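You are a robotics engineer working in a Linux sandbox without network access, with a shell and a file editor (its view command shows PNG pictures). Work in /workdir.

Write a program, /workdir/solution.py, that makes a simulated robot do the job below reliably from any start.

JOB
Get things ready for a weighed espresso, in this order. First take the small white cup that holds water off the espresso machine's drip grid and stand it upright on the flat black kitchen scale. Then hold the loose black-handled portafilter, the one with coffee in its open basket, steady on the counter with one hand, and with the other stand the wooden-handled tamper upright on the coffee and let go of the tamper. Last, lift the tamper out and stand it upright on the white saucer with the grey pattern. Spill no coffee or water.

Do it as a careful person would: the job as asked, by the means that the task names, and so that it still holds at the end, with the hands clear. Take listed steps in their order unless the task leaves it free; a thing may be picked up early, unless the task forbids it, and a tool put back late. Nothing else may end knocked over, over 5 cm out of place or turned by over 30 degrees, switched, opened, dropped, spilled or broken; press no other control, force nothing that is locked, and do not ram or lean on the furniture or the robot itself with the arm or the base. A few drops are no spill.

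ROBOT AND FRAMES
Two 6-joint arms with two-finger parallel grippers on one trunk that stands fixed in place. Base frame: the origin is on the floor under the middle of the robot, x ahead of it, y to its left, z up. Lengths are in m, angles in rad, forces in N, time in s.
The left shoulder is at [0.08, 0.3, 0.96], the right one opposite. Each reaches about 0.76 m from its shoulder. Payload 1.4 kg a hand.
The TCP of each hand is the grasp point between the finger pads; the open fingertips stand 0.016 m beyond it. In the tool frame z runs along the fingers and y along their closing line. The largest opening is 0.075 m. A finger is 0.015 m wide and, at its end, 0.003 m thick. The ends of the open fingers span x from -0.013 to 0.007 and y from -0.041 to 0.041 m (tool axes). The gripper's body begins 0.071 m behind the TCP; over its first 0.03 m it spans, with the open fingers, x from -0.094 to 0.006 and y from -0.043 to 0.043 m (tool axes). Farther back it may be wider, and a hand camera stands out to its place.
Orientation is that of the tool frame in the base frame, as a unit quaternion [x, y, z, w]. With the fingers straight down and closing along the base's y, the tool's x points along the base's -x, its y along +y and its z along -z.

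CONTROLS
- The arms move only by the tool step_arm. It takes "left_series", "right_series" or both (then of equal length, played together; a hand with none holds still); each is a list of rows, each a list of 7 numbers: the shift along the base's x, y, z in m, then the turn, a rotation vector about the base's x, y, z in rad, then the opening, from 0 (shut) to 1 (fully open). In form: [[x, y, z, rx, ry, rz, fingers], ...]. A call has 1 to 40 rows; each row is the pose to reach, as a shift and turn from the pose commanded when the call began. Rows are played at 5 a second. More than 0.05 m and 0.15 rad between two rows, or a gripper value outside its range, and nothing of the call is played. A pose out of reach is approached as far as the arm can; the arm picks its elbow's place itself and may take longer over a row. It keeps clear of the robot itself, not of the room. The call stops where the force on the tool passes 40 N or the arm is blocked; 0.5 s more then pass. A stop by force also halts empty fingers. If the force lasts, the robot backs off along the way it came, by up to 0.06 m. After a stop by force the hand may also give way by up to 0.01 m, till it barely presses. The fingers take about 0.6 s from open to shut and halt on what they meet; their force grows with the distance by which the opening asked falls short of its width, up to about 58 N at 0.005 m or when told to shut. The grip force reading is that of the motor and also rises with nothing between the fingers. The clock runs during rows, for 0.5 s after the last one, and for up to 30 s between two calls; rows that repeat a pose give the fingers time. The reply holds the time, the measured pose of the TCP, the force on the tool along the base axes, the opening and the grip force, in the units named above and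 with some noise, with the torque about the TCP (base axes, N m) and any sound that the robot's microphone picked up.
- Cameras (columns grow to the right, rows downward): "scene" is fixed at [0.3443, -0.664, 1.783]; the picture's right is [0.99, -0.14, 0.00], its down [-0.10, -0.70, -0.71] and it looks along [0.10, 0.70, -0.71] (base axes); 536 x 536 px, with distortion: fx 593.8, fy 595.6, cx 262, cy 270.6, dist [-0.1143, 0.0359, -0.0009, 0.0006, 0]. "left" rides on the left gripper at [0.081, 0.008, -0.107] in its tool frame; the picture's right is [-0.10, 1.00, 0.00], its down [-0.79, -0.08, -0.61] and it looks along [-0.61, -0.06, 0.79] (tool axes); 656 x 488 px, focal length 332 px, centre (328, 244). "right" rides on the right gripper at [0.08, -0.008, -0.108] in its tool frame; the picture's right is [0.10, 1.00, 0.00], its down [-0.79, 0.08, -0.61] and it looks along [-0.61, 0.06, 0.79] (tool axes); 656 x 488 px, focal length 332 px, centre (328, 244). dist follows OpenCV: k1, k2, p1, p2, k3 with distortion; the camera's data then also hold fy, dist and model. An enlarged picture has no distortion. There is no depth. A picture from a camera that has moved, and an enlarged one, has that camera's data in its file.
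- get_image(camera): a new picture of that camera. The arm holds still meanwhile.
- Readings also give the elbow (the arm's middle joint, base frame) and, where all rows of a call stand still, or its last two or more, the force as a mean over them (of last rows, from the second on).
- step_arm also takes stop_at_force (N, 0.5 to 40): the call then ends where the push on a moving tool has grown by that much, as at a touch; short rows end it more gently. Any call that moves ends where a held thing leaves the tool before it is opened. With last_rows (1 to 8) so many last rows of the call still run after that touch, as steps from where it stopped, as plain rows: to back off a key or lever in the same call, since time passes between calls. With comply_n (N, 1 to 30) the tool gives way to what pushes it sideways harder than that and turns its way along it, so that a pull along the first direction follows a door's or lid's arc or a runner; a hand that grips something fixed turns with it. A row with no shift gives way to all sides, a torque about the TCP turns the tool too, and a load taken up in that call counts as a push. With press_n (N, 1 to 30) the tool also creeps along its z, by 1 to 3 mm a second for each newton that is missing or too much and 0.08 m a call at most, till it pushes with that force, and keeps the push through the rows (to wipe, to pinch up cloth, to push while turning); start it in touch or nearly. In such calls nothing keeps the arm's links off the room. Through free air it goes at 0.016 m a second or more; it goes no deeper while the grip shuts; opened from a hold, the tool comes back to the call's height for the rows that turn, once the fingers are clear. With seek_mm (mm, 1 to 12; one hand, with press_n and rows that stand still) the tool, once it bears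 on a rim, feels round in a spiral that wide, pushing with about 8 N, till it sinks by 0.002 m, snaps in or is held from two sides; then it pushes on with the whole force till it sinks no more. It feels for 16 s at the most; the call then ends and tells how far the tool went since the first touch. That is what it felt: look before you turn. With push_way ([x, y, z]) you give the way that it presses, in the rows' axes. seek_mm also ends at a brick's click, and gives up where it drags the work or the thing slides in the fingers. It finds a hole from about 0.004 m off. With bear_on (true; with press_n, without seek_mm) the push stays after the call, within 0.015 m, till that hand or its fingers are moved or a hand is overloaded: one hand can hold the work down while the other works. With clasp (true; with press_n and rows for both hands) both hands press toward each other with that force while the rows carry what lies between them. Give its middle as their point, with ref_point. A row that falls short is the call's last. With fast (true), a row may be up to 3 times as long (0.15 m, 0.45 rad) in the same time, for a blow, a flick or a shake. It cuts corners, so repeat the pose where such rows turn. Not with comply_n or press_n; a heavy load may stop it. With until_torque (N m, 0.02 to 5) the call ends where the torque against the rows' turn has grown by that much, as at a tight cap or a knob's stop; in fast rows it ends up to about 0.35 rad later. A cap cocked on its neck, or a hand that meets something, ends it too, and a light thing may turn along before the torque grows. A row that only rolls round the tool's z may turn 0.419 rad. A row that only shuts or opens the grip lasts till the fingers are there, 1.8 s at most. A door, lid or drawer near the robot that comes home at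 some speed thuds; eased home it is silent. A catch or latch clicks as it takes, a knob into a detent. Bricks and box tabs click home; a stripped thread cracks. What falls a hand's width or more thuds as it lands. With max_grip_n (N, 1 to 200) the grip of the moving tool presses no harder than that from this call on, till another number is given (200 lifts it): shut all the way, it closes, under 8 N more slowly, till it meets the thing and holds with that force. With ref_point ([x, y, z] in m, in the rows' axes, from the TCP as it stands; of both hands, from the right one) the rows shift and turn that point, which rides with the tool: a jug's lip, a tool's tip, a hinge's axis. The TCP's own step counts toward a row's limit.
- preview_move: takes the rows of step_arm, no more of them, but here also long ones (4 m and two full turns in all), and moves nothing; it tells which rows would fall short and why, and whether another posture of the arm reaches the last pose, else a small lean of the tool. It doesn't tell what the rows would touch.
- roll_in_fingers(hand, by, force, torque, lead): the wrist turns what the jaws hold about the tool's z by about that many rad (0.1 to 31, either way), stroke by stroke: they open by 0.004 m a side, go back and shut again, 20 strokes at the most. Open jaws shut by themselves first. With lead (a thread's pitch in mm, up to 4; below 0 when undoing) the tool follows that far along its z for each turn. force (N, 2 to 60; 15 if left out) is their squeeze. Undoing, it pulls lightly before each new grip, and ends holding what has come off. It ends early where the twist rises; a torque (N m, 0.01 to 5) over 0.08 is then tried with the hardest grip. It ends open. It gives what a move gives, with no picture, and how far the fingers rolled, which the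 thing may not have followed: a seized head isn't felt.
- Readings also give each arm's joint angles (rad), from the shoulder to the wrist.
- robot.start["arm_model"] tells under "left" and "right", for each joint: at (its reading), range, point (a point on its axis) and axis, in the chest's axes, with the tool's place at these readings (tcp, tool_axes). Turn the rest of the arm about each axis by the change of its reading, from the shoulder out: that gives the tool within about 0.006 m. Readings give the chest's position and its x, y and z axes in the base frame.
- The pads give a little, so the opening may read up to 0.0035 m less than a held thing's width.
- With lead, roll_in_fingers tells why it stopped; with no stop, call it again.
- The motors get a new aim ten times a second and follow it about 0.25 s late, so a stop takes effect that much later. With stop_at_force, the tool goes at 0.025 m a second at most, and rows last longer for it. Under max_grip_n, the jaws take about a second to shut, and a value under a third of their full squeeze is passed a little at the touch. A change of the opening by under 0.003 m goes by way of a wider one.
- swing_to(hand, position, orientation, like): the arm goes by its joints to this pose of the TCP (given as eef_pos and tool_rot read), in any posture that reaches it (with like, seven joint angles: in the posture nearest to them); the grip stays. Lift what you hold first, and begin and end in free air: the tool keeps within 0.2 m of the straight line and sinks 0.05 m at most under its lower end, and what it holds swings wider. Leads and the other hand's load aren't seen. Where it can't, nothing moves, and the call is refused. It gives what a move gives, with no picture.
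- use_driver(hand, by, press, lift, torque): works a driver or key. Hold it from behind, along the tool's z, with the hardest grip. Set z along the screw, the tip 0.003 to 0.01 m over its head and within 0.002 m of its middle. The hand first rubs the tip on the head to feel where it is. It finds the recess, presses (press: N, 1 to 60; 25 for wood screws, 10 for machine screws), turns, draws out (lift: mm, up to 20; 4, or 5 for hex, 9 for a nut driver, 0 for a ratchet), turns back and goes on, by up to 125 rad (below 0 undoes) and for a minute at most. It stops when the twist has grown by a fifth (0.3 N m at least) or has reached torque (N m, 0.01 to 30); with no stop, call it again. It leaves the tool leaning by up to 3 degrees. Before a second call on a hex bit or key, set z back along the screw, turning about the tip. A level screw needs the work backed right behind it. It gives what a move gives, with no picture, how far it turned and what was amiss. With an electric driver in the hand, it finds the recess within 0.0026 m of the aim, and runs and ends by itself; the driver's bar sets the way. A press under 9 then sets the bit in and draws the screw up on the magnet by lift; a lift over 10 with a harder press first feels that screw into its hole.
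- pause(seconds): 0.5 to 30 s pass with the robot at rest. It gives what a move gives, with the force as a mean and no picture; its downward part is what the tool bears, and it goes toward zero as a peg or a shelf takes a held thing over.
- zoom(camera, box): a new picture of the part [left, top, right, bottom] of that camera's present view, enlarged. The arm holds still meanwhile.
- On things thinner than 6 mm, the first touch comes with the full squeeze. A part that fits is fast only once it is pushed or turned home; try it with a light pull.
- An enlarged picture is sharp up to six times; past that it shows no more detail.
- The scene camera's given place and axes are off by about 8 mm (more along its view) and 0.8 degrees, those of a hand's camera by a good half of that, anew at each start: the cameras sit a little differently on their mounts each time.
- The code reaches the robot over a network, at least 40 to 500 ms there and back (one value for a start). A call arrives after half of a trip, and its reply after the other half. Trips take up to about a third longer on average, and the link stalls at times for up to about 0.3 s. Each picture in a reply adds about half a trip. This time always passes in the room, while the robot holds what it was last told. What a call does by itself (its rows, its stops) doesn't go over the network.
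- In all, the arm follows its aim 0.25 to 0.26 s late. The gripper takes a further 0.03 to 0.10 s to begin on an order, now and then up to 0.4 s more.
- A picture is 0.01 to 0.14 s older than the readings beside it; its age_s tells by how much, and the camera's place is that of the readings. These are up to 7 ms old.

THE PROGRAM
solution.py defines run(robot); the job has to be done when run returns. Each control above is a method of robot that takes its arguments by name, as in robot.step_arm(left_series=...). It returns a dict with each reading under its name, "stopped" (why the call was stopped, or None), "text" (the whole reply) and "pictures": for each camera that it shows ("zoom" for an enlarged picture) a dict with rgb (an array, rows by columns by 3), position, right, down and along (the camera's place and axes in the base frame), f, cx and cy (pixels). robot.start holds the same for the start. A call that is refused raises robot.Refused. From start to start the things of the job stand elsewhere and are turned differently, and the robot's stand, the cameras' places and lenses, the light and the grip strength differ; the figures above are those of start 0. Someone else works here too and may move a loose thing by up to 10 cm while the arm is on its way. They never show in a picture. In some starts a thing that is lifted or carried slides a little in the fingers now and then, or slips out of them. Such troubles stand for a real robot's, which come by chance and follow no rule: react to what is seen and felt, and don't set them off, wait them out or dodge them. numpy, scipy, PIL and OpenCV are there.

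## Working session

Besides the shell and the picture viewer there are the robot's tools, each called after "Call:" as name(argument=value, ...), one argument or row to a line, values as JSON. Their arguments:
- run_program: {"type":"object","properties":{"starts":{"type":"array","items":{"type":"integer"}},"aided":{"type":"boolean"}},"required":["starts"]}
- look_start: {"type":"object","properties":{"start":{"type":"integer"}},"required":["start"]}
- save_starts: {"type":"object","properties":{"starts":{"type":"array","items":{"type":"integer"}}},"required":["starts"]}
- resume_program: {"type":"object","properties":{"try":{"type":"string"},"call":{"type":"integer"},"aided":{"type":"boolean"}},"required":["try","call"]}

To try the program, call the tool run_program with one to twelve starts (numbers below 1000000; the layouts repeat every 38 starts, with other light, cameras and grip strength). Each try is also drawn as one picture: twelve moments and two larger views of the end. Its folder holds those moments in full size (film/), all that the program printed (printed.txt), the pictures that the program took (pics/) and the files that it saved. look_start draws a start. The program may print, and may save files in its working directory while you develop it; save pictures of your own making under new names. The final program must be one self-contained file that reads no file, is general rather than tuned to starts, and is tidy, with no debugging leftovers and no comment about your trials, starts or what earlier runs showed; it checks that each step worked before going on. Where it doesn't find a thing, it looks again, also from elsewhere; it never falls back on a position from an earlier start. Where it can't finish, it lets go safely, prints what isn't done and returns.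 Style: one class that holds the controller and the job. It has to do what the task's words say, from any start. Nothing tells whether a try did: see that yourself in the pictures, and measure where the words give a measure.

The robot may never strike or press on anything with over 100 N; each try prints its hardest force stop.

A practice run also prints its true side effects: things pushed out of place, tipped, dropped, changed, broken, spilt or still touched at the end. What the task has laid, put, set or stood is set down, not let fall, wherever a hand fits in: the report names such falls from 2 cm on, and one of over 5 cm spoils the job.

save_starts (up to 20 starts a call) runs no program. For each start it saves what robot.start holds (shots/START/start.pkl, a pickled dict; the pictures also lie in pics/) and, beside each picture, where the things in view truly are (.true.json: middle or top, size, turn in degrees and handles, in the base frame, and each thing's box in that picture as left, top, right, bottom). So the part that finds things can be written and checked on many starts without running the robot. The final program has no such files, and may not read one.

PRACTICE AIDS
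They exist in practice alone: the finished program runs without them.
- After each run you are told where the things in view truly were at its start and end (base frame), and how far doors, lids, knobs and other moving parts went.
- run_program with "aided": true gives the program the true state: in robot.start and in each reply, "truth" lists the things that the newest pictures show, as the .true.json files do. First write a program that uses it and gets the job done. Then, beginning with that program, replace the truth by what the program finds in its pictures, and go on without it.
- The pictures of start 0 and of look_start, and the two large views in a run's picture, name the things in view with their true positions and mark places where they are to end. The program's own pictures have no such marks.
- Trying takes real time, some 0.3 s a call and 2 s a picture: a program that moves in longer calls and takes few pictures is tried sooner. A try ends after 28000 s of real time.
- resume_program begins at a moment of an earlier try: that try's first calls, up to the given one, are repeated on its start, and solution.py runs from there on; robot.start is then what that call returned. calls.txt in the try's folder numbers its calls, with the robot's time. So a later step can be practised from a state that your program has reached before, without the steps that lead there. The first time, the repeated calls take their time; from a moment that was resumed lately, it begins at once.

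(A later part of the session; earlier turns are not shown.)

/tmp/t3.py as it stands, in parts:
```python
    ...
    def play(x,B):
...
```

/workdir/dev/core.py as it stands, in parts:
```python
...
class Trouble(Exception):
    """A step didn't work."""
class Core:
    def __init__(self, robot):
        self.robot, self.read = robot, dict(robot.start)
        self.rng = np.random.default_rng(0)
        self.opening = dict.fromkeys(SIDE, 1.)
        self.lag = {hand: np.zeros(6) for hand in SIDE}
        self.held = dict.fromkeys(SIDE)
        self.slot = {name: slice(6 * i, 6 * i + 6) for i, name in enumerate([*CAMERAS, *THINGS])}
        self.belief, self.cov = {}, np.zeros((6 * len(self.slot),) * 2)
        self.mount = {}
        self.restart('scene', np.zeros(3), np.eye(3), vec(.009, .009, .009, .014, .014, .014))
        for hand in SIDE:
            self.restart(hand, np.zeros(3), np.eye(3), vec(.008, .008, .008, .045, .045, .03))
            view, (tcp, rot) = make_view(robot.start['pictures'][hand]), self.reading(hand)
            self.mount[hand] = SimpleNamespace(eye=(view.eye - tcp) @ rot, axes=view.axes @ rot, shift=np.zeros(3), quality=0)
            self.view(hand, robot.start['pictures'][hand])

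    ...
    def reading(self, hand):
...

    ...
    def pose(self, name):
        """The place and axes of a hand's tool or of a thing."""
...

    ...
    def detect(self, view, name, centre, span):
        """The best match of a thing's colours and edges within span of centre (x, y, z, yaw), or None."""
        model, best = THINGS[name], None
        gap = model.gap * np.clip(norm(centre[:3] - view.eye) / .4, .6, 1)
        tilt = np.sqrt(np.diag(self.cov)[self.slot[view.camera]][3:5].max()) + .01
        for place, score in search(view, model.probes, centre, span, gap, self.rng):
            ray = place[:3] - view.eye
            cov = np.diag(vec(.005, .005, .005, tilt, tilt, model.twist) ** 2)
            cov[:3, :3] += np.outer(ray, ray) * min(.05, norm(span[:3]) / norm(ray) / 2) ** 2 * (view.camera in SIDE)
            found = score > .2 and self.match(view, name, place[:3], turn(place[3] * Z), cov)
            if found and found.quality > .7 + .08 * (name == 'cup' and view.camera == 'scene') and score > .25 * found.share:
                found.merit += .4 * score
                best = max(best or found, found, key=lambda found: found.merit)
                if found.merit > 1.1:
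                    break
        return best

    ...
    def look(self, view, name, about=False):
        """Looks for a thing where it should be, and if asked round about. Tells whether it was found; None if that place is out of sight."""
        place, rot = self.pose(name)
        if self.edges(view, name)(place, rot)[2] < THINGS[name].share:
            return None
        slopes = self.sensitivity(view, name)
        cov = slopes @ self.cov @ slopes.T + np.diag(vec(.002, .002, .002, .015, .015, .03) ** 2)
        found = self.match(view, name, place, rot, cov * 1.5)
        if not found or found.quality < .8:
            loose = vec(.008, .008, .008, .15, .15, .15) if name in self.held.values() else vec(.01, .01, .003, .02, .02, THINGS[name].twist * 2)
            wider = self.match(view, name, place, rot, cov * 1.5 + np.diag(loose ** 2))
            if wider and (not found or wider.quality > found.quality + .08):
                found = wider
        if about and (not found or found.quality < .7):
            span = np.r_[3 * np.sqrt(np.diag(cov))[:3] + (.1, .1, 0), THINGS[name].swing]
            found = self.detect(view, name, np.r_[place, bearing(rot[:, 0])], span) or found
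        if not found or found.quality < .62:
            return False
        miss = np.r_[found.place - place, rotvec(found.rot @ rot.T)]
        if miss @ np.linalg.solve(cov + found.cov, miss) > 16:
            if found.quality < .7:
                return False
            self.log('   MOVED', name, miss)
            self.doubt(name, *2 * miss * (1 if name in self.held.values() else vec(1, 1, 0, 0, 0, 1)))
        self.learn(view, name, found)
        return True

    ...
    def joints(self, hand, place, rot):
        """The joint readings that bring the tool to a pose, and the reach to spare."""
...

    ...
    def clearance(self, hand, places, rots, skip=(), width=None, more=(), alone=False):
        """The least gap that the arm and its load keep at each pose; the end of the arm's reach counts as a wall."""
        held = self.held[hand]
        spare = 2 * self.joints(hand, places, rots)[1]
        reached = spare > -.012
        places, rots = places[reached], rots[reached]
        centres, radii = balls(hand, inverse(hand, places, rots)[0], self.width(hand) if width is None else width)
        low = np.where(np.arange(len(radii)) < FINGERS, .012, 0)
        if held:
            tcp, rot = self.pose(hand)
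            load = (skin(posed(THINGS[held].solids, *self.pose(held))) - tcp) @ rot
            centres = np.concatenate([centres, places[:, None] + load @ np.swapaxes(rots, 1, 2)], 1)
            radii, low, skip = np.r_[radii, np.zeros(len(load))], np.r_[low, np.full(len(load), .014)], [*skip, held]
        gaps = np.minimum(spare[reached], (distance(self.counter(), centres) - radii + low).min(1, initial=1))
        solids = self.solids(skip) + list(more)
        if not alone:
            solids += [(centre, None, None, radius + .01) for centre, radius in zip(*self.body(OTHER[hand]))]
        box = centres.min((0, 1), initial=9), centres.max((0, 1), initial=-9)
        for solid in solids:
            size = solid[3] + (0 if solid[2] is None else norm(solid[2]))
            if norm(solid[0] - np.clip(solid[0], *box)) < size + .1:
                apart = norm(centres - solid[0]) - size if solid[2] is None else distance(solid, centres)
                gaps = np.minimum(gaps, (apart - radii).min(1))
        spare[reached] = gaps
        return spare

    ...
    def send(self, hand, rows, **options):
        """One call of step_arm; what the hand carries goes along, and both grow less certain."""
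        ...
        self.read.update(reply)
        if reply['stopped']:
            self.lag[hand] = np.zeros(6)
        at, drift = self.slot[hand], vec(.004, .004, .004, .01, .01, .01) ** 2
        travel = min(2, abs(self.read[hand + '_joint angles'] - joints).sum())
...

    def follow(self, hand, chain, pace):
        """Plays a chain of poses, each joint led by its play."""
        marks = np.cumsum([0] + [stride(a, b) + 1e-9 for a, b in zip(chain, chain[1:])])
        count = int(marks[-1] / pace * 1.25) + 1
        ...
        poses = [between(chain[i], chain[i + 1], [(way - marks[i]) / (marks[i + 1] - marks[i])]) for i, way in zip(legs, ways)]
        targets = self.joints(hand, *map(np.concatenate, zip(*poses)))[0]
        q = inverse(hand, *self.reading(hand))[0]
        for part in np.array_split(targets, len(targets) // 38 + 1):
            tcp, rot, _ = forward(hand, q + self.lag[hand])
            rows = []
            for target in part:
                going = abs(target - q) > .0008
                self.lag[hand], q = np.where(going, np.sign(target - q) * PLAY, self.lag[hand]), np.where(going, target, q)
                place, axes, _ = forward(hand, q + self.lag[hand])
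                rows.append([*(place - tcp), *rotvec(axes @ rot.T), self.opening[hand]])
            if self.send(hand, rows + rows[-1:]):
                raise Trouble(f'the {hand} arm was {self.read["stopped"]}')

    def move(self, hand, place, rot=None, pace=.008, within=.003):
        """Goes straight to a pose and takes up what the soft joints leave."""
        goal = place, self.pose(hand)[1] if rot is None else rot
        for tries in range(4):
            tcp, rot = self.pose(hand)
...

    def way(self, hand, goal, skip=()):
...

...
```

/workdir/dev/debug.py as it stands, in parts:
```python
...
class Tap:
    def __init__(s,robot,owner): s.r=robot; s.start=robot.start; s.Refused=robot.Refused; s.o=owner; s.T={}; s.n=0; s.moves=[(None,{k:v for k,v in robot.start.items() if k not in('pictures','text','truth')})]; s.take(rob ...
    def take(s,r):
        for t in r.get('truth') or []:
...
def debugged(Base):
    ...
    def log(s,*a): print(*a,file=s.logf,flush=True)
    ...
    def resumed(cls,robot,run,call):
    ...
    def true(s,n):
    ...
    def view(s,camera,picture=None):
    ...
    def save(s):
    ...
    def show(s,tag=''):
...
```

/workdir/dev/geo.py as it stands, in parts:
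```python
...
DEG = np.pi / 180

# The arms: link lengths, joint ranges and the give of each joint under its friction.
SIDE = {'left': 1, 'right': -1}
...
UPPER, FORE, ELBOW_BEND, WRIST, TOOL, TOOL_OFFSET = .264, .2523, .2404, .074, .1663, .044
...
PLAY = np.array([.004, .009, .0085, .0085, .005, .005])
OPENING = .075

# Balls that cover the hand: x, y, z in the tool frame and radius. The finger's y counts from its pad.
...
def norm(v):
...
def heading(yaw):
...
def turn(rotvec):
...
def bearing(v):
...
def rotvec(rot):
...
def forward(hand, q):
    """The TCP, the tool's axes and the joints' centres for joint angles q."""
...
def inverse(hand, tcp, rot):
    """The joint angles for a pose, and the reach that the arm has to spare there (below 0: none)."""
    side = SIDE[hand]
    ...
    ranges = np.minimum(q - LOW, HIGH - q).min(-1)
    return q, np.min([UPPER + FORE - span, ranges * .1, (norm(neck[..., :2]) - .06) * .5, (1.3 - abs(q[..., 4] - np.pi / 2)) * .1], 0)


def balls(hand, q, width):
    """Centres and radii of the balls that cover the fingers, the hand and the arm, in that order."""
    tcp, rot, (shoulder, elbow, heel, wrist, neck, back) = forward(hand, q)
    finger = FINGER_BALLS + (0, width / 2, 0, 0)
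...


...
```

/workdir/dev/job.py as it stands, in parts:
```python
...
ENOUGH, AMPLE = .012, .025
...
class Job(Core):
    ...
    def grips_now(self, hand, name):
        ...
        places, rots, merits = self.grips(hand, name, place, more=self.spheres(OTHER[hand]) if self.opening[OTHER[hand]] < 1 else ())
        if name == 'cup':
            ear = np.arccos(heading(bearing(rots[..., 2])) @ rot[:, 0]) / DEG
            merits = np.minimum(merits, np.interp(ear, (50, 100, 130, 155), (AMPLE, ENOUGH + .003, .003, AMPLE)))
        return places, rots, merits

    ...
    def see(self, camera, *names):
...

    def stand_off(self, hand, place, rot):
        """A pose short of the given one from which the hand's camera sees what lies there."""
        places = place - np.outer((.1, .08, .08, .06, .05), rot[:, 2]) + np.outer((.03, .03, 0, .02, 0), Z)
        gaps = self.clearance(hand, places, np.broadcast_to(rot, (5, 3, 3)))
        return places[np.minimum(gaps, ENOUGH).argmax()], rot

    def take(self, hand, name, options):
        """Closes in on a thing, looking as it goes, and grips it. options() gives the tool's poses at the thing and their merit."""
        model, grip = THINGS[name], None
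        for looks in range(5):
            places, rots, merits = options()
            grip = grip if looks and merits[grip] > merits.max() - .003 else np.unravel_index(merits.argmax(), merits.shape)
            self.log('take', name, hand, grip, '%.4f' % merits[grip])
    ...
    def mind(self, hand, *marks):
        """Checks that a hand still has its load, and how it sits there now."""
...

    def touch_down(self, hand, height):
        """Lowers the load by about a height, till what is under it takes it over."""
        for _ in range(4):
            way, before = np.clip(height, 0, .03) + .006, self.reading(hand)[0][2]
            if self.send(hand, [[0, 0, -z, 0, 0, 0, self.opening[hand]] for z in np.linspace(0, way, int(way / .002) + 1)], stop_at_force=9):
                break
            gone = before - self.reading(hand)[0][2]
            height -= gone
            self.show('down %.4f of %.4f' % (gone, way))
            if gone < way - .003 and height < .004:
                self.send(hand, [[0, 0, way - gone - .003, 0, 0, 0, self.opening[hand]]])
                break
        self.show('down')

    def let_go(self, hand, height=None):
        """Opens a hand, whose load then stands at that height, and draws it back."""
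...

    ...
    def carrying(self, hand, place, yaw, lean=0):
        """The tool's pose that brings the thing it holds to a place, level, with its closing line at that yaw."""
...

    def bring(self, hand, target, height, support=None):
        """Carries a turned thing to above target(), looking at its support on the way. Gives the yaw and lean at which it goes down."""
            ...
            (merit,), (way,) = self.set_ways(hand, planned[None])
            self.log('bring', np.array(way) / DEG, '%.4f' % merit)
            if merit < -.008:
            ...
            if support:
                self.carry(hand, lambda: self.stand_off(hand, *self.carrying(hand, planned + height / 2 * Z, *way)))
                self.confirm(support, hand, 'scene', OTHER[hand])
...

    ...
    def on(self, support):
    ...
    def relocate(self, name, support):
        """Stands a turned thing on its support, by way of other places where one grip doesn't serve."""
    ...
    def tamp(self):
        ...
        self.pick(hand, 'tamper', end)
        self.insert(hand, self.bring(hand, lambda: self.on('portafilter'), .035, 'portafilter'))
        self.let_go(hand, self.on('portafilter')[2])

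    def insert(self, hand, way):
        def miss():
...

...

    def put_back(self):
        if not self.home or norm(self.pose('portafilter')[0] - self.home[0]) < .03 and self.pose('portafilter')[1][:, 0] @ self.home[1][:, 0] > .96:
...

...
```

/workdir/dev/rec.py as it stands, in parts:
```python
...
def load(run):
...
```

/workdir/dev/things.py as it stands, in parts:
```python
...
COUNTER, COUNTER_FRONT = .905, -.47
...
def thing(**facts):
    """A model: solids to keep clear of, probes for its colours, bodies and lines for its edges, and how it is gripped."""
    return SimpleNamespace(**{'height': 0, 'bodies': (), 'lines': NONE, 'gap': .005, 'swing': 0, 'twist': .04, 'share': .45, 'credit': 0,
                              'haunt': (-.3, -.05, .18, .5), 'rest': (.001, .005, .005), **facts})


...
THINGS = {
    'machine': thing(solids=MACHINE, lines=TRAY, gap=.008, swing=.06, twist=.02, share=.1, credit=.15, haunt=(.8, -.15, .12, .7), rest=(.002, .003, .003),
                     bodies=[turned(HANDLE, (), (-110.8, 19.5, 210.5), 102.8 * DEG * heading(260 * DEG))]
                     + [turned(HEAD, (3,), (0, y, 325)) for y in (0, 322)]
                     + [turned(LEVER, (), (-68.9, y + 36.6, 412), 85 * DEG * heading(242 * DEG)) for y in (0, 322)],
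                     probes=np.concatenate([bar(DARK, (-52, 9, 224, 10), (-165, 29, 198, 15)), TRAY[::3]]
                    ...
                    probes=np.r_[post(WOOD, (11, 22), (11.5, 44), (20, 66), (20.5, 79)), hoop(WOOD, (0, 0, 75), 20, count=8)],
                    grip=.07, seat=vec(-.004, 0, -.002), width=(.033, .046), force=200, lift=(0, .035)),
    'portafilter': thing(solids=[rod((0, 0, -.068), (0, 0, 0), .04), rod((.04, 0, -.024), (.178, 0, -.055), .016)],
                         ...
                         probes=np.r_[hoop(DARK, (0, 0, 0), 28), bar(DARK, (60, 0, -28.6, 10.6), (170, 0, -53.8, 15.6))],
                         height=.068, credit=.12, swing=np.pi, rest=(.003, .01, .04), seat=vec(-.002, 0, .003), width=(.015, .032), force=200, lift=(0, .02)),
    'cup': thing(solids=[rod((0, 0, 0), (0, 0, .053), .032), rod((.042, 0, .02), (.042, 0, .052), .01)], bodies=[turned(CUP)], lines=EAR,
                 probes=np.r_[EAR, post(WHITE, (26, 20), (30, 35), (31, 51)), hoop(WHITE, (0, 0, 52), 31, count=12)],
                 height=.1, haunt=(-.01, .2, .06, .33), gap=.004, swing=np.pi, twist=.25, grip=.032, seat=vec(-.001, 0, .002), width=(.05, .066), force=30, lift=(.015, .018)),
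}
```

```bash
cd /workdir && grep -v '^   #' runs/021_start10/log.txt
```

```text
E start t248.7 spare 0.0066 q [0.583, 0.0, 0.555, 1.272] true-read [ 0. -0.  3.] tilt 4 tcp [0.4796 0.0462 1.1336]
E    later t253.6 spare 0.0073 q [0.581, 0.0, 0.579, 1.269] true-read [ 2. -0. 10.] tilt 4 tcp [0.4785 0.0462 1.1268]
E there t259.1 spare 0.0596 q [-0.115, 0.0, 1.52, 0.942] true-read [ 0.  5. 15.] tilt 4 tcp [0.4211 0.2788 1.1231]
E    later t261.4 spare 0.0596 q [-0.115, 0.0, 1.52, 0.942] true-read [-1.  5. 15.] tilt 4 tcp [0.4211 0.2788 1.123 ]
E to 0.020 t267.9 spare 0.0239 q [0.555, 0.0, 0.85, 0.958] true-read [-1.  8. 13.] tilt 2 tcp [0.5875 0.2829 1.0829]
E    later t270.2 spare 0.0238 q [0.555, 0.0, 0.85, 0.958] true-read [-1.  8. 13.] tilt 2 tcp [0.5876 0.283  1.083 ]
E to 0.014 t271.7 spare 0.0122 q [0.637, 0.0, 0.675, 1.031] true-read [-2.  8. 12.] tilt 1 tcp [0.5992 0.2829 1.0936]
E    later t274.0 spare 0.0123 q [0.637, 0.0, 0.677, 1.031] true-read [-2.  8. 12.] tilt 1 tcp [0.5992 0.283  1.0934]
E to 0.010 t275.4 spare 0.0106 q [0.668, 0.0, 0.642, 1.047] true-read [-2. 11. 12.] tilt 2 tcp [0.6027 0.2809 1.0872]
E    later t277.8 spare 0.0105 q [0.668, 0.0, 0.646, 1.047] true-read [-2. 11. 11.] tilt 2 tcp [0.6026 0.2811 1.0865]
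E to 0.007 t279.1 spare 0.0074 q [0.705, 0.0, 0.572, 1.079] true-read [-3.  9. 12.] tilt 1 tcp [0.6066 0.2827 1.0891]
E    later t281.4 spare 0.0071 q [0.705, 0.0, 0.572, 1.079] true-read [-3.  8. 11.] tilt 1 tcp [0.6066 0.2828 1.0889]
E to 0.005 t282.6 spare 0.0051 q [0.733, 0.0, 0.52, 1.098] true-read [-4.  9. 10.] tilt 2 tcp [0.6103 0.2841 1.09  ]
E    later t285.0 spare 0.0043 q [0.742, 0.0, 0.503, 1.107] true-read [-4.  9. 10.] tilt 2 tcp [0.6107 0.2843 1.0901]
E to 0.003 t286.3 spare 0.0039 q [0.763, 0.0, 0.48, 1.11] true-read [-4. 11. 11.] tilt 1 tcp [0.6138 0.281  1.0868]
E    later t288.6 spare 0.0037 q [0.761, 0.0, 0.478, 1.11] true-read [-5. 11.  9.] tilt 1 tcp [0.614  0.2809 1.0876]
E to 0.001 t290.1 spare 0.0009 q [0.853, 0.0, 0.346, 1.197] true-read [-0.  8. 31.] tilt 2 tcp [0.6157 0.2845 1.0729]
E    later t292.4 spare 0.0013 q [0.85, 0.0, 0.36, 1.182] true-read [-8.  9.  5.] tilt 2 tcp [0.6176 0.2842 1.0715]
E to 0.005 t294.3 spare 0.0063 q [0.684, 0.0, 0.55, 1.054] true-read [-13.  11. -14.] tilt 1 tcp [0.6095 0.281  1.1117]
E    later t296.6 spare 0.0052 q [0.698, 0.0, 0.513, 1.072] true-read [-6. 12. 11.] tilt 5 tcp [0.6102 0.2806 1.1149]
E to 0.010 t298.7 spare 0.0104 q [0.677, 0.0, 0.646, 1.051] true-read [-2.  9. 11.] tilt 2 tcp [0.6032 0.2842 1.0815]
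E    later t301.0 spare 0.0103 q [0.677, 0.0, 0.646, 1.051] true-read [-2.  9. 11.] tilt 2 tcp [0.6032 0.2842 1.0816]
E to 0.020 t302.7 spare 0.0208 q [0.592, 0.0, 0.805, 0.983] true-read [-1. 11. 12.] tilt 1 tcp [0.5919 0.2825 1.0775]
E    later t305.0 spare 0.0204 q [0.592, 0.0, 0.803, 0.983] true-read [-1. 11. 12.] tilt 1 tcp [0.592  0.2823 1.078 ]
E high 0.015 t307.9 spare 0.0088 q [0.49, 0.0, 0.602, 1.241] true-read [-1.  9. 13.] tilt 2 tcp [0.5369 0.2836 1.1616]
E    later t310.2 spare 0.0086 q [0.49, 0.0, 0.602, 1.241] true-read [-2.  9. 13.] tilt 2 tcp [0.5368 0.2835 1.1619]
E low 0.015 t313.7 spare 0.0212 q [0.639, 0.0, 0.815, 0.88] true-read [-1.  8. 14.] tilt 2 tcp [0.6167 0.2828 1.0622]
E    later t316.1 spare 0.0213 q [0.641, 0.0, 0.815, 0.878] true-read [-1.  9. 14.] tilt 2 tcp [0.6167 0.2829 1.062 ]
E in t320.7 spare 0.0705 q [-0.141, 0.0, 1.667, 0.831] true-read [ 1.  8. 15.] tilt 1 tcp [0.4228 0.2815 1.092 ]
E    later t323.1 spare 0.0705 q [-0.141, 0.0, 1.667, 0.831] true-read [-0.  8. 15.] tilt 1 tcp [0.4227 0.2815 1.0919]
E high 0.008 t326.7 spare 0.0051 q [0.564, 0.0, 0.522, 1.281] true-read [ 0.  7. 28.] tilt 3 tcp [0.5463 0.284  1.1487]
E    later t329.1 spare 0.0051 q [0.567, 0.0, 0.52, 1.285] true-read [-2.  7. 11.] tilt 1 tcp [0.546  0.2841 1.1464]
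E low 0.008 t332.4 spare 0.0126 q [0.726, 0.0, 0.684, 0.929] true-read [-2.  9. 12.] tilt 2 tcp [0.6294 0.2815 1.0569]
E    later t334.7 spare 0.0126 q [0.728, 0.0, 0.684, 0.929] true-read [-2.  8. 12.] tilt 2 tcp [0.6294 0.2817 1.0568]
E in t339.6 spare 0.0718 q [-0.152, 0.0, 1.676, 0.82] true-read [ 0.  7. 15.] tilt 2 tcp [0.4227 0.2826 1.0936]
E    later t341.9 spare 0.0716 q [-0.152, 0.0, 1.676, 0.82] true-read [ 0.  7. 15.] tilt 2 tcp [0.4226 0.2826 1.0935]
E high 0.004 t345.5 spare 0.0018 q [0.651, 0.0, 0.412, 1.34] true-read [ 3.  7. 50.] tilt 4 tcp [0.5535 0.2827 1.1347]
E    later t347.9 spare 0.0022 q [0.648, 0.0, 0.422, 1.325] true-read [-4.  7.  8.] tilt 2 tcp [0.556  0.2827 1.1353]
E low 0.004 t350.9 spare 0.0089 q [0.745, 0.0, 0.609, 0.967] true-read [-4.  9. 12.] tilt 3 tcp [0.6306 0.2828 1.069 ]
E    later t353.3 spare 0.0089 q [0.745, 0.0, 0.609, 0.967] true-read [-4.  9. 12.] tilt 3 tcp [0.6306 0.2829 1.069 ]
E in t358.2 spare 0.0721 q [-0.159, 0.0, 1.684, 0.815] true-read [ 0.  7. 15.] tilt 2 tcp [0.4217 0.2819 1.0941]
E    later t360.5 spare 0.0722 q [-0.161, 0.0, 1.684, 0.815] true-read [ 0.  7. 15.] tilt 2 tcp [0.4216 0.2819 1.094 ]
real 210 s, calls 135
```

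```bash
cd /workdir/dev && cat > /tmp/c2.py <<'E'
import sys; sys.path.insert(0,'/workdir/dev')
from debug import *
m=pickle.load(open('/workdir/runs/018_start10/moves.pkl','rb'))
m2=pickle.load(open('/workdir/runs/021_start10/moves.pkl','rb'))
k=[i for i,(a,r) in enumerate(m) if abs(r['time']-248.7)<.06][0]
m=m[:k+1]+m2[1:]
rd=lambda r,h:(np.array(r[h+'_eef_pos']),Rotation.from_quat(r[h+'_tool_rot']).as_matrix())
cmd={h:rd(m[0][1],h) for h in SIDE}
for a,r in m[1:]:
    h='left' if 'left_series' in a else 'right'; row=np.array(a[h+'_series'][-1]); p,R=cmd[h]
    cmd[h]=(p+row[:3],turn(row[3:6])@R) if not r['stopped'] else rd(r,h)
    q,s=inverse(h,*rd(r,h)); qc,sc=inverse(h,*cmd[h])
    if h=='left': print('%5.1f n%2d w%.3f'%(r['time'],len(a[h+'_series']),r[h+'_gripper_width']),'cmd-read',np.round((cmd[h][0]-rd(r,h)[0])*1e3).astype(int),'dq',np.round((qc-q)*1e3).astype(int),'spare %.0f %.0f'%(s*1e3,sc*1e3),'STOP' if r['stopped'] else '')
E
python3 /tmp/c2.py
```

```text
  4.0 n10 w0.075 cmd-read [-1  0  3] dq [ -1   2 -16  12  -3  -2] spare 13 12 
 34.7 n22 w0.075 cmd-read [ 3  1 -1] dq [ -3  11  -8 -11  -5   5] spare 88 88 
 38.9 n 5 w0.075 cmd-read [ 3 -3 -4] dq [  6  15 -14   4   7   3] spare 87 85 
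 46.8 n10 w0.075 cmd-read [ 4 -2 -1] dq [  5  16 -15 -10   9   2] spare 64 62 
 50.2 n 6 w0.075 cmd-read [ 3 -2 -5] dq [  4  20 -28  19   7   2] spare 44 41 
 53.9 n 6 w0.075 cmd-read [  0  -1 -11] dq [ 2 15 -2  8  3  2] spare 13 13 
 55.2 n 2 w0.075 cmd-read [0 1 5] dq [-4 -8  3 -5 -8 -3] spare 16 16 
 56.6 n 3 w0.075 cmd-read [-1 -3 13] dq [  3 -15  -7   3  -2   8] spare 15 15 
 60.1 n 6 w0.059 cmd-read [-1 -2 11] dq [  3 -20  13 -15   0   3] spare 14 15 
 62.4 n 7 w0.059 cmd-read [ 0 -3 24] dq [  4 -25 -11  -7   1   3] spare 25 24 
 64.4 n 6 w0.059 cmd-read [ 1 -1 34] dq [  3 -28 -17 -28   6   2] spare 21 19 
 72.6 n19 w0.059 cmd-read [ 1  2 21] dq [ -7 -23   3 -46 -13  -4] spare 111 110 
 79.9 n20 w0.059 cmd-read [0 0 8] dq [ -9 -11   4 -25 -22  -8] spare 46 46 
 83.7 n 8 w0.059 cmd-read [1 1 6] dq [ -6  -1   4 -39 -17  -8] spare 35 35 
 87.3 n 4 w0.059 cmd-read [3 1 7] dq [  4  -6   0 -26   3  -8] spare 33 33 
 90.3 n 8 w0.059 cmd-read [0 0 1] dq [ 1 -2  3 -7 -1 -9] spare 31 31 
 91.4 n 1 w0.059 cmd-read [0 0 3] dq [ -1 -12  -2   7  -5  -9] spare 31 31 
 92.8 n 2 w0.075 cmd-read [0 0 4] dq [  1 -13  -1   6  -1  -8] spare 31 31 
 95.7 n10 w0.075 cmd-read [-1 -2 -1] dq [-2 -8  3 15 -6 -4] spare 22 22 
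100.1 n 9 w0.075 cmd-read [ 1  2 -1] dq [ 3  7 -9  1  9 -2] spare 23 23 
108.1 n11 w0.075 cmd-read [-1 -1  0] dq [ 2 -7  5  1  5 -1] spare 45 46 
112.0 n 6 w0.075 cmd-read [-2 -1 -5] dq [ 2  8  7  1  9 -2] spare 45 46 
115.8 n 6 w0.075 cmd-read [ 0  0 -3] dq [ 5  8 -1 -1 10  4] spare 47 48 
117.0 n 2 w0.075 cmd-read [3 1 0] dq [ 5  4 -7 -8  6 12] spare 47 48 
121.0 n 6 w0.061 cmd-read [3 1 0] dq [ 5  5 -9 -4  7  8] spare 47 48 
123.3 n 7 w0.061 cmd-read [ 3  1 11] dq [ -2 -18 -15   4 -13  -4] spare 47 46 
129.7 n19 w0.061 cmd-read [ 5 -1 10] dq [  3   0 -19 -12   5   5] spare 93 94 
135.5 n11 w0.061 cmd-read [10 -2  9] dq [  4   5 -13 -36   3   0] spare 102 104 
139.0 n 6 w0.061 cmd-read [ 6 -1  5] dq [  3   0   5 -41   3   0] spare 97 97 
142.6 n 7 w0.061 cmd-read [ 3 -1 -1] dq [  3   6   8 -30   3   1] spare 94 93 
143.7 n 1 w0.061 cmd-read [ 3 -1  2] dq [  3   2   2 -20   3   1] spare 94 94 
145.2 n 2 w0.075 cmd-read [ 1 -1  0] dq [  4   1   2 -11   4   2] spare 94 94 
148.0 n10 w0.075 cmd-read [-4  0 -2] dq [ 1 -9  8 10  1  0] spare 88 87 
166.0 n12 w0.075 cmd-read [0 0 3] dq [  5   7 -18  13   6   0] spare 12 11 
221.3 n12 w0.075 cmd-read [ 0 -2 -5] dq [  1   6  11 -11  -9  -6] spare 85 86 
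225.9 n12 w0.075 cmd-read [ 0  1 -6] dq [ 0 10  8 -7  5  2] spare 109 109 
229.6 n 6 w0.075 cmd-read [ 3 -2  2] dq [  6   9 -13  -3  11   3] spare 115 115 
233.2 n 6 w0.075 cmd-read [ 3 -3  1] dq [  6   7  -8 -10   9  -2] spare 119 120 
237.7 n 2 w0.042 cmd-read [ 1 -1  0] dq [ 2  5 -5 -1  4 -1] spare 119 120 
240.5 n10 w0.042 cmd-read [12 -5 29] dq [  2 -29 -29 -35   4   1] spare 101 104 
243.0 n 8 w0.042 cmd-read [14 -6 34] dq [  2 -32 -27 -57   1   4] spare 106 112 
248.7 n16 w0.042 cmd-read [ 3 -7 13] dq [  6 -28  27 -64 -11  -3] spare 7 8 
259.1 n23 w0.042 cmd-read [ 6  2 20] dq [ -4 -29  -4 -57   7   4] spare 60 65 
267.9 n28 w0.042 cmd-read [10  1 23] dq [ -5  -7 -36 -40  -9   0] spare 24 21 
271.7 n 3 w0.042 cmd-read [ 9  0 18] dq [ -2 -15  -6 -56  -2   4] spare 12 12 
275.4 n 2 w0.042 cmd-read [10 -1 21] dq [  1 -12 -18 -54   2  -4] spare 11 10 
279.1 n 2 w0.042 cmd-read [11  1 21] dq [ -5 -12 -18 -59  -3   4] spare 7 7 
282.6 n 2 w0.042 cmd-read [11  2 21] dq [ -3 -14 -11 -64   6  -4] spare 5 5 
286.3 n 2 w0.042 cmd-read [10 -3 23] dq [  3 -21  -9 -62   0   5] spare 4 4 
290.1 n 2 w0.042 cmd-read [ 9  2 39] dq [ -3 -64  27 -96   6  -5] spare 1 1 
294.3 n 5 w0.042 cmd-read [ 8 -2 24] dq [  2   3 -57 -30  -3   2] spare 6 4 
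298.7 n 6 w0.042 cmd-read [ 8  1 29] dq [ -3 -27 -19 -54  -2  -5] spare 10 9 
302.7 n 4 w0.042 cmd-read [ 6 -2 40] dq [  6 -44 -26 -54  12   3] spare 21 19 
307.9 n10 w0.042 cmd-read [ 2 -2 31] dq [  5 -36 -20 -48   6   4] spare 9 8 
313.7 n13 w0.042 cmd-read [13  1 21] dq [ -3  -1 -33 -52  -5  -4] spare 21 19 
320.7 n19 w0.042 cmd-read [ 5  0 18] dq [  4 -26  -9 -39  11   3] spare 70 74 
326.7 n14 w0.042 cmd-read [ 9  0 18] dq [ -1 -31  27 -83  -2  -8] spare 5 6 
332.4 n12 w0.042 cmd-read [13  1 24] dq [ -4 -20  -5 -77  -3  -8] spare 13 12 
339.6 n20 w0.042 cmd-read [ 5 -1 20] dq [  6 -24 -15 -36  12   2] spare 72 75 
345.5 n14 w0.042 cmd-read [ 8  1 33] dq [ -3 -49   9 -89  -5  -8] spare 2 2 
350.9 n11 w0.042 cmd-read [13  0 25] dq [ -3 -27  11 -91  -5  -3] spare 9 9 
358.2 n20 w0.042 cmd-read [ 6 -1 19] dq [  5 -21 -16 -38  11   7] spare 72 76 
```

```bash
cd /workdir/dev && cat >> /tmp/c2.py <<'E'
print('fit')
cmd={h:rd(m[0][1],h) for h in SIDE}; D={'cup':[],'tamper':[]}
for a,r in m[1:]:
    h='left' if 'left_series' in a else 'right'; row=np.array(a[h+'_series'][-1]); p,R=cmd[h]
    cmd[h]=(p+row[:3],turn(row[3:6])@R) if not r['stopped'] else rd(r,h)
    q,s=inverse(h,*rd(r,h)); qc,sc=inverse(h,*cmd[h]); t=r['time']
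    n='cup' if (62<t<88 or 123<t<140) else 'tamper' if t>242 else None
    if h=='left' and n and s>.015:
        J=(forward(h,q+np.eye(6)*1e-5)[0][:,2]-forward(h,q)[0][2])/1e-5; D[n].append((J,qc-q))
for n,d in D.items():
    J,dq=map(np.array,zip(*d)); c=(J*dq).sum(0)/(J*J).sum(0); print(n,len(d),'J',J.mean(0),'dq/J',c,'res',(dq-c*J).std(0))
E
python3 /tmp/c2.py | sed -n '/^fit/,$p'
```

```text
fit
cup 10 J [ 0.     -0.4359 -0.3985 -0.1706 -0.0175 -0.0003] dq/J [    nan  0.028   0.0148  0.1492  0.1958 -0.2734] res [   nan 0.009  0.0094 0.0132 0.0087 0.0046]
tamper 8 J [ 0.     -0.4231 -0.3776 -0.139   0.011  -0.0033] dq/J [    nan  0.0508  0.0549  0.3363  0.4787 -0.7406] res [   nan 0.0144 0.0107 0.0088 0.0075 0.0032]/tmp/c2.py:24: RuntimeWarning: invalid value encountered in divide
  J,dq=map(np.array,zip(*d)); c=(J*dq).sum(0)/(J*J).sum(0); print(n,len(d),'J',J.mean(0),'dq/J',c,'res',(dq-c*J).std(0))
```

```bash
cd /workdir/dev && python3 - <<'E'
def sub(f,a,b,n=1):
    s=open(f).read(); assert s.count(a)>=1,(f,a); open(f,'w').write(s.replace(a,b) if n==0 else s.replace(a,b,n))
def cut(f,a,b,new):
    s=open(f).read(); i=s.index(a); j=s.index(b,i); open(f,'w').write(s[:i]+new+s[j:])
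sub('geo.py',"# The arms: link lengths, joint ranges and the give of each joint under its friction.","# The arms: link lengths, joint ranges, and each joint's stiffness and give under its friction.")
sub('geo.py',"OPENING = .075\n","STIFFNESS = np.array([80, 80, 80, 10, 10, 10])\nOPENING = .075\n")
sub('geo.py','''the reach that the arm has to spare there (below 0: none)."""''','''how far the arm keeps from its limits there, as a gap."""''')
cut('geo.py',"    return q, np.min([UPPER","\n\ndef balls","""    return q, np.min([3 * (UPPER + FORE - span - .005), .2 * ranges, norm(neck[..., :2]) - .06, .2 * (1.3 - abs(q[..., 4] - np.pi / 2))], 0)


def sag(hand, q, weight):
    \"\"\"How far the joints give way under a weight at the TCP.\"\"\"
    return weight * (forward(hand, q + 1e-5 * np.eye(6))[0][:, 2] - forward(hand, q)[0][2]) / 1e-5 / STIFFNESS


def eased(path):
    \"\"\"A path of joint angles, slowed where the elbow is nearly straight: the hand strays if it is rushed there.\"\"\"
    times = np.r_[0, np.cumsum(np.maximum(1, abs(np.diff(1 / np.maximum(path[:, 2] - ELBOW_BEND, .15))) / .08))]
    return np.stack([np.interp(np.linspace(0, times[-1], round(times[-1]) + 1)[1:], times, angles) for angles in path.T], 1)
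""")
sub('core.py',"spare = 2 * self.joints(hand, places, rots)[1]","spare = self.joints(hand, places, rots)[1]")
sub('core.py',"        self.held = dict.fromkeys(SIDE)\n","        self.held, self.weight = dict.fromkeys(SIDE), dict.fromkeys(SIDE, 0)\n")
sub('core.py',"            self.lag[hand] = np.zeros(6)\n        at, drift","            self.lag[hand], self.weight[hand] = np.zeros(6), 0\n        at, drift")
sub('core.py','''    def follow(self, hand, chain, pace):
        """Plays a chain of poses, each joint led by its play."""
''','''    def follow(self, hand, chain, pace, bear=True):
        """Plays a chain of poses, each joint led by its play and by its sag under the load that the hand is to bear."""
''')
cut('core.py',"        targets = self.joints(hand, *map(","    def move(","""        q = inverse(hand, *self.reading(hand))[0]
        targets = eased(np.r_[[q], self.joints(hand, *map(np.concatenate, zip(*poses)))[0]])
        weight = THINGS[self.held[hand]].weight if self.held[hand] and bear else 0
        for part in np.array_split(targets, len(targets) // 34 + 1):
            tcp, rot, _ = forward(hand, q + self.lag[hand] + sag(hand, q, self.weight[hand]))
            rows = []
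            for target in [*part] + [part[-1]] * (1 + int(abs(weight - self.weight[hand]) / .9)):
                going = abs(target - q) > .0008
                self.lag[hand], q = np.where(going, np.sign(target - q) * PLAY, self.lag[hand]), np.where(going, target, q)
                self.weight[hand] += np.clip(weight - self.weight[hand], -.9, .9)
                place, axes, _ = forward(hand, q + self.lag[hand] + sag(hand, q, self.weight[hand]))
                rows.append([*(place - tcp), *rotvec(axes @ rot.T), self.opening[hand]])
            if self.send(hand, rows):
                raise Trouble(f'the {hand} arm was {self.read["stopped"]}')

""")
sub('core.py',"            if found.quality < .7:\n                return False\n","            if found.quality < .7 or name == 'machine' and view.camera in SIDE:\n                return False\n")
sub('core.py',"if found and found.quality > .7 + .08 * (name == 'cup' and view.camera == 'scene') and score > .25 * found.share:","if found and found.quality > .7 + .08 * (name == 'cup' and view.camera == 'scene') and score > .25 * found.share > .08:")
sub('things.py',"'share': .45","'share': .3")
sub('things.py',"width=(.033, .046), force=200","width=(.033, .046), weight=3.6, force=200")
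sub('things.py',"credit=.12, swing=np.pi","share=.15, credit=.12, swing=np.pi")
sub('things.py',"width=(.015, .032), force=200","width=(.015, .032), weight=4.5, force=200")
sub('things.py',"width=(.05, .066), force=30","width=(.05, .066), weight=1.5, force=30")
sub('job.py',"        if name == 'cup':\n            self.see(hand, 'machine')\n","        if self.pose(name)[0][2] > COUNTER + .09:\n            self.see(hand, 'machine')\n")
cut('job.py',"    def stand_off(","    def take(",'''    def stand_off(self, hand, place, rot):
        """A pose short of the given one from which the hand's camera sees what lies there, past any load."""
        if self.held[hand]:
            ahead = heading(bearing(rot[:, 1]) - np.pi / 2)
            side = np.cross(Z, ahead) * np.sign(np.cross(Z, ahead) @ (self.pose(hand)[0] - place) + 1e-9)
            steps = np.array([(.05, .06), (.05, -.06), (.08, .04), (.08, -.04), (.08, 0), (.04, 0), (0, 0)]) @ [-ahead, side]
        else:
            steps = np.array([(.1, .03), (.08, .03), (.08, 0), (.06, .02), (.05, 0)]) @ [-rot[:, 2], Z]
        gaps = self.clearance(hand, place + steps, np.broadcast_to(rot, (len(steps), 3, 3)))
        return place + steps[np.minimum(gaps, ENOUGH).argmax()], rot

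''')
cut('job.py',"    def touch_down(","    def let_go(",'''    def touch_down(self, hand, height):
        """Lowers the load by about a height and on, till what is under it takes its weight and the hand sinks no more."""
        for _ in range(12):
            way, (tcp, rot) = np.clip(height, .003, .03) + .005, self.pose(hand)
            self.follow(hand, [(tcp, rot), (tcp - way * Z, rot)], .003, bear=False)
            gone = tcp[2] - self.pose(hand)[0][2]
            height -= gone
            self.show('down %.4f of %.4f' % (gone, way))
            if gone < way - .003:
                return

''')
sub('job.py',"planned + height / 2 * Z","planned + height * Z")
cut('job.py',"    def insert(","    def put_back(",'''    def insert(self, hand, yaw):
        """Dips the near edge of the tamper's base into the basket, draws it against the wall and lets it down level."""
        def over(ahead, height, lean):
            return self.carrying(hand, self.pose('portafilter')[0] + ahead * heading(yaw - np.pi / 2) + height * Z, yaw, lean * DEG)

        def offset():
            self.mind(hand, 'portafilter')
            miss = self.pose('tamper')[0] - self.pose('portafilter')[0]
            self.log('REL', miss * 1e3, (self.true('tamper')[0] - self.true('portafilter')[0]) * 1e3 if self.tap.T else '')
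            return miss

        for _ in range(4):
            for height in .018, .011, .011, .011:
                self.move(hand, *over(.005, height, -10), pace=.005, within=.0015)
                miss = offset() - .005 * heading(yaw - np.pi / 2)
                if norm(miss[:2]) < .002 and miss[2] < .015:
                    break
            self.follow(hand, [self.pose(hand), over(.005, -.003, -10), over(-.002, -.009, -9), over(-.001, -.014, 0), over(0, -.018, 0)], .002)
            self.show('in')
            if offset()[2] < -.009:
                self.touch_down(hand, .003)
                if offset()[2] < -.013:
                    return
            self.move(hand, self.pose(hand)[0] + .025 * Z, pace=.004)
        raise Trouble('the tamper does not go into the basket')

''')
sub('job.py',"self.insert(hand, self.bring(hand, lambda: self.on('portafilter'), .035, 'portafilter'))","self.insert(hand, self.bring(hand, lambda: self.on('portafilter'), .048, 'portafilter')[0])")
E
cd /workdir && cat > solution.py <<'E'
import sys; sys.path.insert(0,'/workdir/dev')
from debug import *
from job import Job
def run(robot):
    b=debugged(Job).resumed(robot,'018_start10',90); b.weight={'left':3.6,'right':0}; hand='left'
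    try:
        b.insert(hand, b.bring(hand, lambda: b.on('portafilter'), .048, 'portafilter')[0])
        b.let_go(hand, b.on('portafilter')[2])
        b.relocate('tamper','saucer')
    except Exception: b.log(traceback.format_exc()); print('EXC')
    b.save()
E
cat > /tmp/lg.sh <<'E'
#!/bin/bash
# brief log: lg.sh run [verbose]
f=/workdir/runs/$1*/log.txt
if [ "$2" = v ]; then cat $f | sed 's/ sd \[.*//; s/espresso cup/cup/; s/portafilter/pf/g; s/\[q[0-9.]* v[0-9.]*\] \[q[0-9.]* v[0-9.]*\] \[/[/; s/  */ /g' | cut -c1-170
else grep -v '^   #\|^     ->\|^  see\|^miss\|^take\|^bring' $f | sed 's/espresso cup/cup/; s/portafilter/pf/g; s/  */ /g' | cut -c1-170; fi
E
chmod +x /tmp/lg.sh
```

```text
(no output)
```

Call:
resume_program(
  try="018_start10",
  call=90,
  aided=true,
)

```text
start 10: the program ran to its end; ended at 250 s after 3 calls; force stops 0; side effects: left portafilter is still touched; tamper is still touched; picture: runs/022_start10/film.png
truly, at the start (base frame, m): espresso cup middle [0.772, 0.237, 1.032], turned -98.0 degrees; kitchen scale pan top [0.478, 0.28, 0.923], turned -90.0 degrees; portafilter middle [0.444, -0.001, 0.938], turned -98.0 degrees; tamper middle [0.406, 0.141, 0.948], turned -79.0 degrees; left portafilter top [0.514, -0.011, 0.955], turned -98.0 degrees; saucer middle [0.531, -0.151, 0.913], turned -163.0 degrees; kitchen scale tare button middle [0.374, 0.225, 0.924], slid to -0.0 (shut 0.0, open 0.002); kitchen scale middle [0.46, 0.28, 0.914], turned -90.0 degrees; steel milk jug middle [0.598, -0.43, 0.96], turned -95.0 degrees; dosing cup middle [0.6, -0.58, 0.935], turned -90.0 degrees; dry rag middle [0.668, 0.131, 0.917], its own corners [[0.611, 0.19, 0.908], [0.607, 0.18, 0.914], [0.591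, 0.169, 0.915], [0.612, 0.189, 0.924]], 29% lying open
truly, at the end (base frame, m): espresso cup middle [0.493, 0.276, 0.95], turned -48.0 degrees; portafilter middle [0.444, -0.001, 0.938], turned -98.0 degrees; tamper middle [0.526, 0.065, 1.055], turned -108.0 degrees; left portafilter top [0.514, -0.011, 0.955], turned -98.0 degrees; saucer middle [0.531, -0.151, 0.913], turned -163.0 degrees; portafilter middle [0.714, 0.082, 1.123], turned -100.0 degrees; kitchen scale tare button middle [0.374, 0.225, 0.924], slid to -0.0 (shut 0.0, open 0.002); dry rag middle [0.668, 0.131, 0.917], its own corners [[0.611, 0.19, 0.908], [0.607, 0.18, 0.914], [0.591, 0.169, 0.915], [0.612, 0.189, 0.924]], 29% lying open; kitchen scale middle [0.46, 0.28, 0.914], turned -90.0 degrees; steam wand rag middle [0.765, -0.101, 1.013], its own corners [[0.836, -0.059, 1.02], [0.837, -0.14, 1.015], [0.698, -0.142, 1.014], [0.697, -0.062, 1.02]], 38% lying open; drip grid middle [0.767, 0.229, 1.015], turned -90.0 degrees; steam wand middle [0.775, -0.108, 1.167], turned to -0.0 degrees (shut 0.0, open 30.0); right brew lever middle [0.747, 0.089, 1.312], turned to -28.0 degrees (shut -28.0, open 28.0); hot water spout middle [0.805, 0.235, 1.138], turned to 0.0 degrees (shut -24.0, open 24.0); right temperature down key middle [0.884, 0.045, 1.066], slid to -0.0 (shut 0.0, open 0.001); right temperature up key middle [0.884, 0.034, 1.066], slid to -0.0 (shut 0.0, open 0.001)
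truly, parts that move: kitchen scale tare button slides from 0 (shut) to 2 (open) mm: -0 at the start, -0 to -0 on the way, -0 at the end; hot water spout turns from -24 (shut) to 24 (open) degrees: 0 at the start, 0 to 0 on the way, 0 at the end; left brew lever turns from -28 (shut) to 28 (open) degrees: -28 at the start, -28 to -28 on the way, -28 at the end; right brew lever turns from -28 (shut) to 28 (open) degrees: -28 at the start, -28 to -28 on the way, -28 at the end; steam wand turns from 0 (shut) to 30 (open) degrees: -0 at the start, -0 to -0 on the way, -0 at the end; top barista drawers barista drawer slides from 0 (shut) to 475 (open) mm: 0 at the start, 0 to 0 on the way, 0 at the end; second barista drawers barista drawer slides from 0 (shut) to 475 (open) mm: 0 at the start, 0 to 0 on the way, 0 at the end; coffee cupboard door turns from 0 (shut) to 108 (open) degrees: 0 at the start, 0 to 0 on the way, 0 at the end
EXC
```

```bash
/tmp/lg.sh 022 v | sed 's/cup \[0.493.*y-48 t0//' | head -90
```

```text
bring [40.5188 0. ] 0.0227
 #91 t247.8 l n16 d [ 16. -75.3 63.1] p [0.5367, 0.0662, 1.0711] F [-5.7, 3.0, -7.1] w 0.0418 50.5 
 see 77 (#92) left tamper [q0.85 v0.86] d [-1. -0.2 0.1] r [-0.1 0.7 -2.8]
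 -> [0.5339 0.0616 1.0135] err [ 7.9 -3.4 2.5] tilt [-1.1 -1.5] cam b [-2.3 -2.8 10.4] w [-3.6 -4.4 0.9]
 see 78 (#93) left pf [q0.80 v0.34] d [4.3 5.5 6.2] r [ 0.9 -1.5 -1.3]
 -> [ 0.5196 -0.0142 0.9713] err [ 5.6 -3.2 -1.7] tilt [-0.2 -1.4] cam b [-5.7 -6.2 5.2] w [-3.7 -4. 1. ]
Traceback (most recent call last):
 File "solution.py", line 7, in run
 b.insert(hand, b.bring(hand, lambda: b.on('pf'), .048, 'pf')[0])
 ~~~~~~~^^^^^^^^^^^^^^^^^^^^^^^^^^^^^^^^^^^^^^^^^^^^^^^^^^^^^^^^
 File "/workdir/dev/job.py", line 339, in bring
 self.carry(hand, lambda: self.carrying(hand, target() + height * Z, *way))
 ~~~~~~~~~~^^^^^^^^^^^^^^^^^^^^^^^^^^^^^^^^^^^^^^^^^^^^^^^^^^^^^^^^^^^^^^^^
 File "/workdir/dev/job.py", line 305, in carry
 chain, rest = self.way(hand, goal()), .2
 ~~~~~~~~^^^^^^^^^^^^^^
 File "/workdir/dev/core.py", line 388, in way
 raise Trouble(f'the {hand} arm finds no clear way')
core.Trouble: the left arm finds no clear way

real 16 s, calls 93
```

```bash
cd /workdir/dev && cat > ed.py <<'E'
def sub(f,a,b,n=1):
    s=open(f).read(); assert s.count(a)>=1,(f,a); open(f,'w').write(s.replace(a,b) if n==0 else s.replace(a,b,n))
def cut(f,a,b,new):
    s=open(f).read(); i=s.index(a); j=s.index(b,i); open(f,'w').write(s[:i]+new+s[j:])
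E
python3 - <<'E'
from ed import *
sub('job.py',"def bring(self, hand, target, height, support=None):","def bring(self, hand, target, height, support=None, lean=0):")
sub('job.py',"            self.log('bring',","            way = way[0], way[1] + lean\n            self.log('bring',")
sub('job.py',".048, 'portafilter')[0])",".045, 'portafilter', -10 * DEG)[0])")
sub('../solution.py',".048, 'portafilter')[0])",".045, 'portafilter', -10 * DEG)[0])")
E
```

```text
(no output)
```

Call:
resume_program(
  try="018_start10",
  call=90,
  aided=true,
)

```text
start 10: the program ran to its end; ended at 359 s after 49 calls; force stops 0; side effects: left portafilter is still touched; tamper is still touched; picture: runs/023_start10/film.png
truly, at the start (base frame, m): espresso cup middle [0.772, 0.237, 1.032], turned -98.0 degrees; kitchen scale pan top [0.478, 0.28, 0.923], turned -90.0 degrees; portafilter middle [0.444, -0.001, 0.938], turned -98.0 degrees; tamper middle [0.406, 0.141, 0.948], turned -79.0 degrees; left portafilter top [0.514, -0.011, 0.955], turned -98.0 degrees; saucer middle [0.531, -0.151, 0.913], turned -163.0 degrees; kitchen scale tare button middle [0.374, 0.225, 0.924], slid to -0.0 (shut 0.0, open 0.002); kitchen scale middle [0.46, 0.28, 0.914], turned -90.0 degrees; steel milk jug middle [0.598, -0.43, 0.96], turned -95.0 degrees; dosing cup middle [0.6, -0.58, 0.935], turned -90.0 degrees; dry rag middle [0.668, 0.131, 0.917], its own corners [[0.611, 0.19, 0.908], [0.607, 0.18, 0.914], [0.591, 0.169, 0.915], [0.612, 0.189, 0.924]], 29% lying open
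truly, at the end (base frame, m): espresso cup middle [0.493, 0.276, 0.95], turned -48.0 degrees; portafilter middle [0.444, -0.001, 0.938], turned -98.0 degrees; tamper middle [0.517, -0.014, 1.031], turned -109.0 degrees; left portafilter top [0.514, -0.011, 0.955], turned -98.0 degrees; saucer middle [0.531, -0.151, 0.913], turned -163.0 degrees; kitchen scale tare button middle [0.374, 0.225, 0.924], slid to -0.0 (shut 0.0, open 0.002); portafilter middle [0.714, 0.082, 1.123], turned -100.0 degrees; dry rag middle [0.668, 0.131, 0.917], its own corners [[0.611, 0.19, 0.908], [0.607, 0.18, 0.914], [0.591, 0.169, 0.915], [0.612, 0.189, 0.924]], 29% lying open; steam wand rag middle [0.765, -0.101, 1.013], its own corners [[0.836, -0.059, 1.02], [0.837, -0.14, 1.015], [0.698, -0.142, 1.014], [0.697, -0.062, 1.02]], 38% lying open; kitchen scale middle [0.46, 0.28, 0.914], turned -90.0 degrees; steam wand middle [0.775, -0.108, 1.167], turned to -0.0 degrees (shut 0.0, open 30.0); drip grid middle [0.767, 0.229, 1.015], turned -90.0 degrees; right brew lever middle [0.747, 0.089, 1.312], turned to -28.0 degrees (shut -28.0, open 28.0); hot water spout middle [0.805, 0.235, 1.138], turned to 0.0 degrees (shut -24.0, open 24.0); steam wand joint middle [0.902, -0.056, 1.205], turned to -0.0 degrees (shut -15.0, open 65.0); steel milk jug middle [0.598, -0.43, 0.96], turned -95.0 degrees
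truly, parts that move: kitchen scale tare button slides from 0 (shut) to 2 (open) mm: -0 at the start, -0 to -0 on the way, -0 at the end; hot water spout turns from -24 (shut) to 24 (open) degrees: 0 at the start, 0 to 0 on the way, 0 at the end; right brew lever turns from -28 (shut) to 28 (open) degrees: -28 at the start, -28 to -28 on the way, -28 at the end; steam wand turns from 0 (shut) to 30 (open) degrees: -0 at the start, -0 to -0 on the way, -0 at the end; steam wand joint turns from -15 (shut) to 65 (open) degrees: -0 at the start, -0 to -0 on the way, -0 at the end; steam knob turns from 0 (shut) to 120 (open) degrees: 0 at the start, 0 to 0 on the way, 0 at the end; right group heater switch turns from 20 (shut) to -20 (open) degrees: -20 at the start, -20 to -20 on the way, -20 at the end; right temperature down key slides from 0 (shut) to 1 (open) mm: -0 at the start, -0 to -0 on the way, -0 at the end
EXC
```

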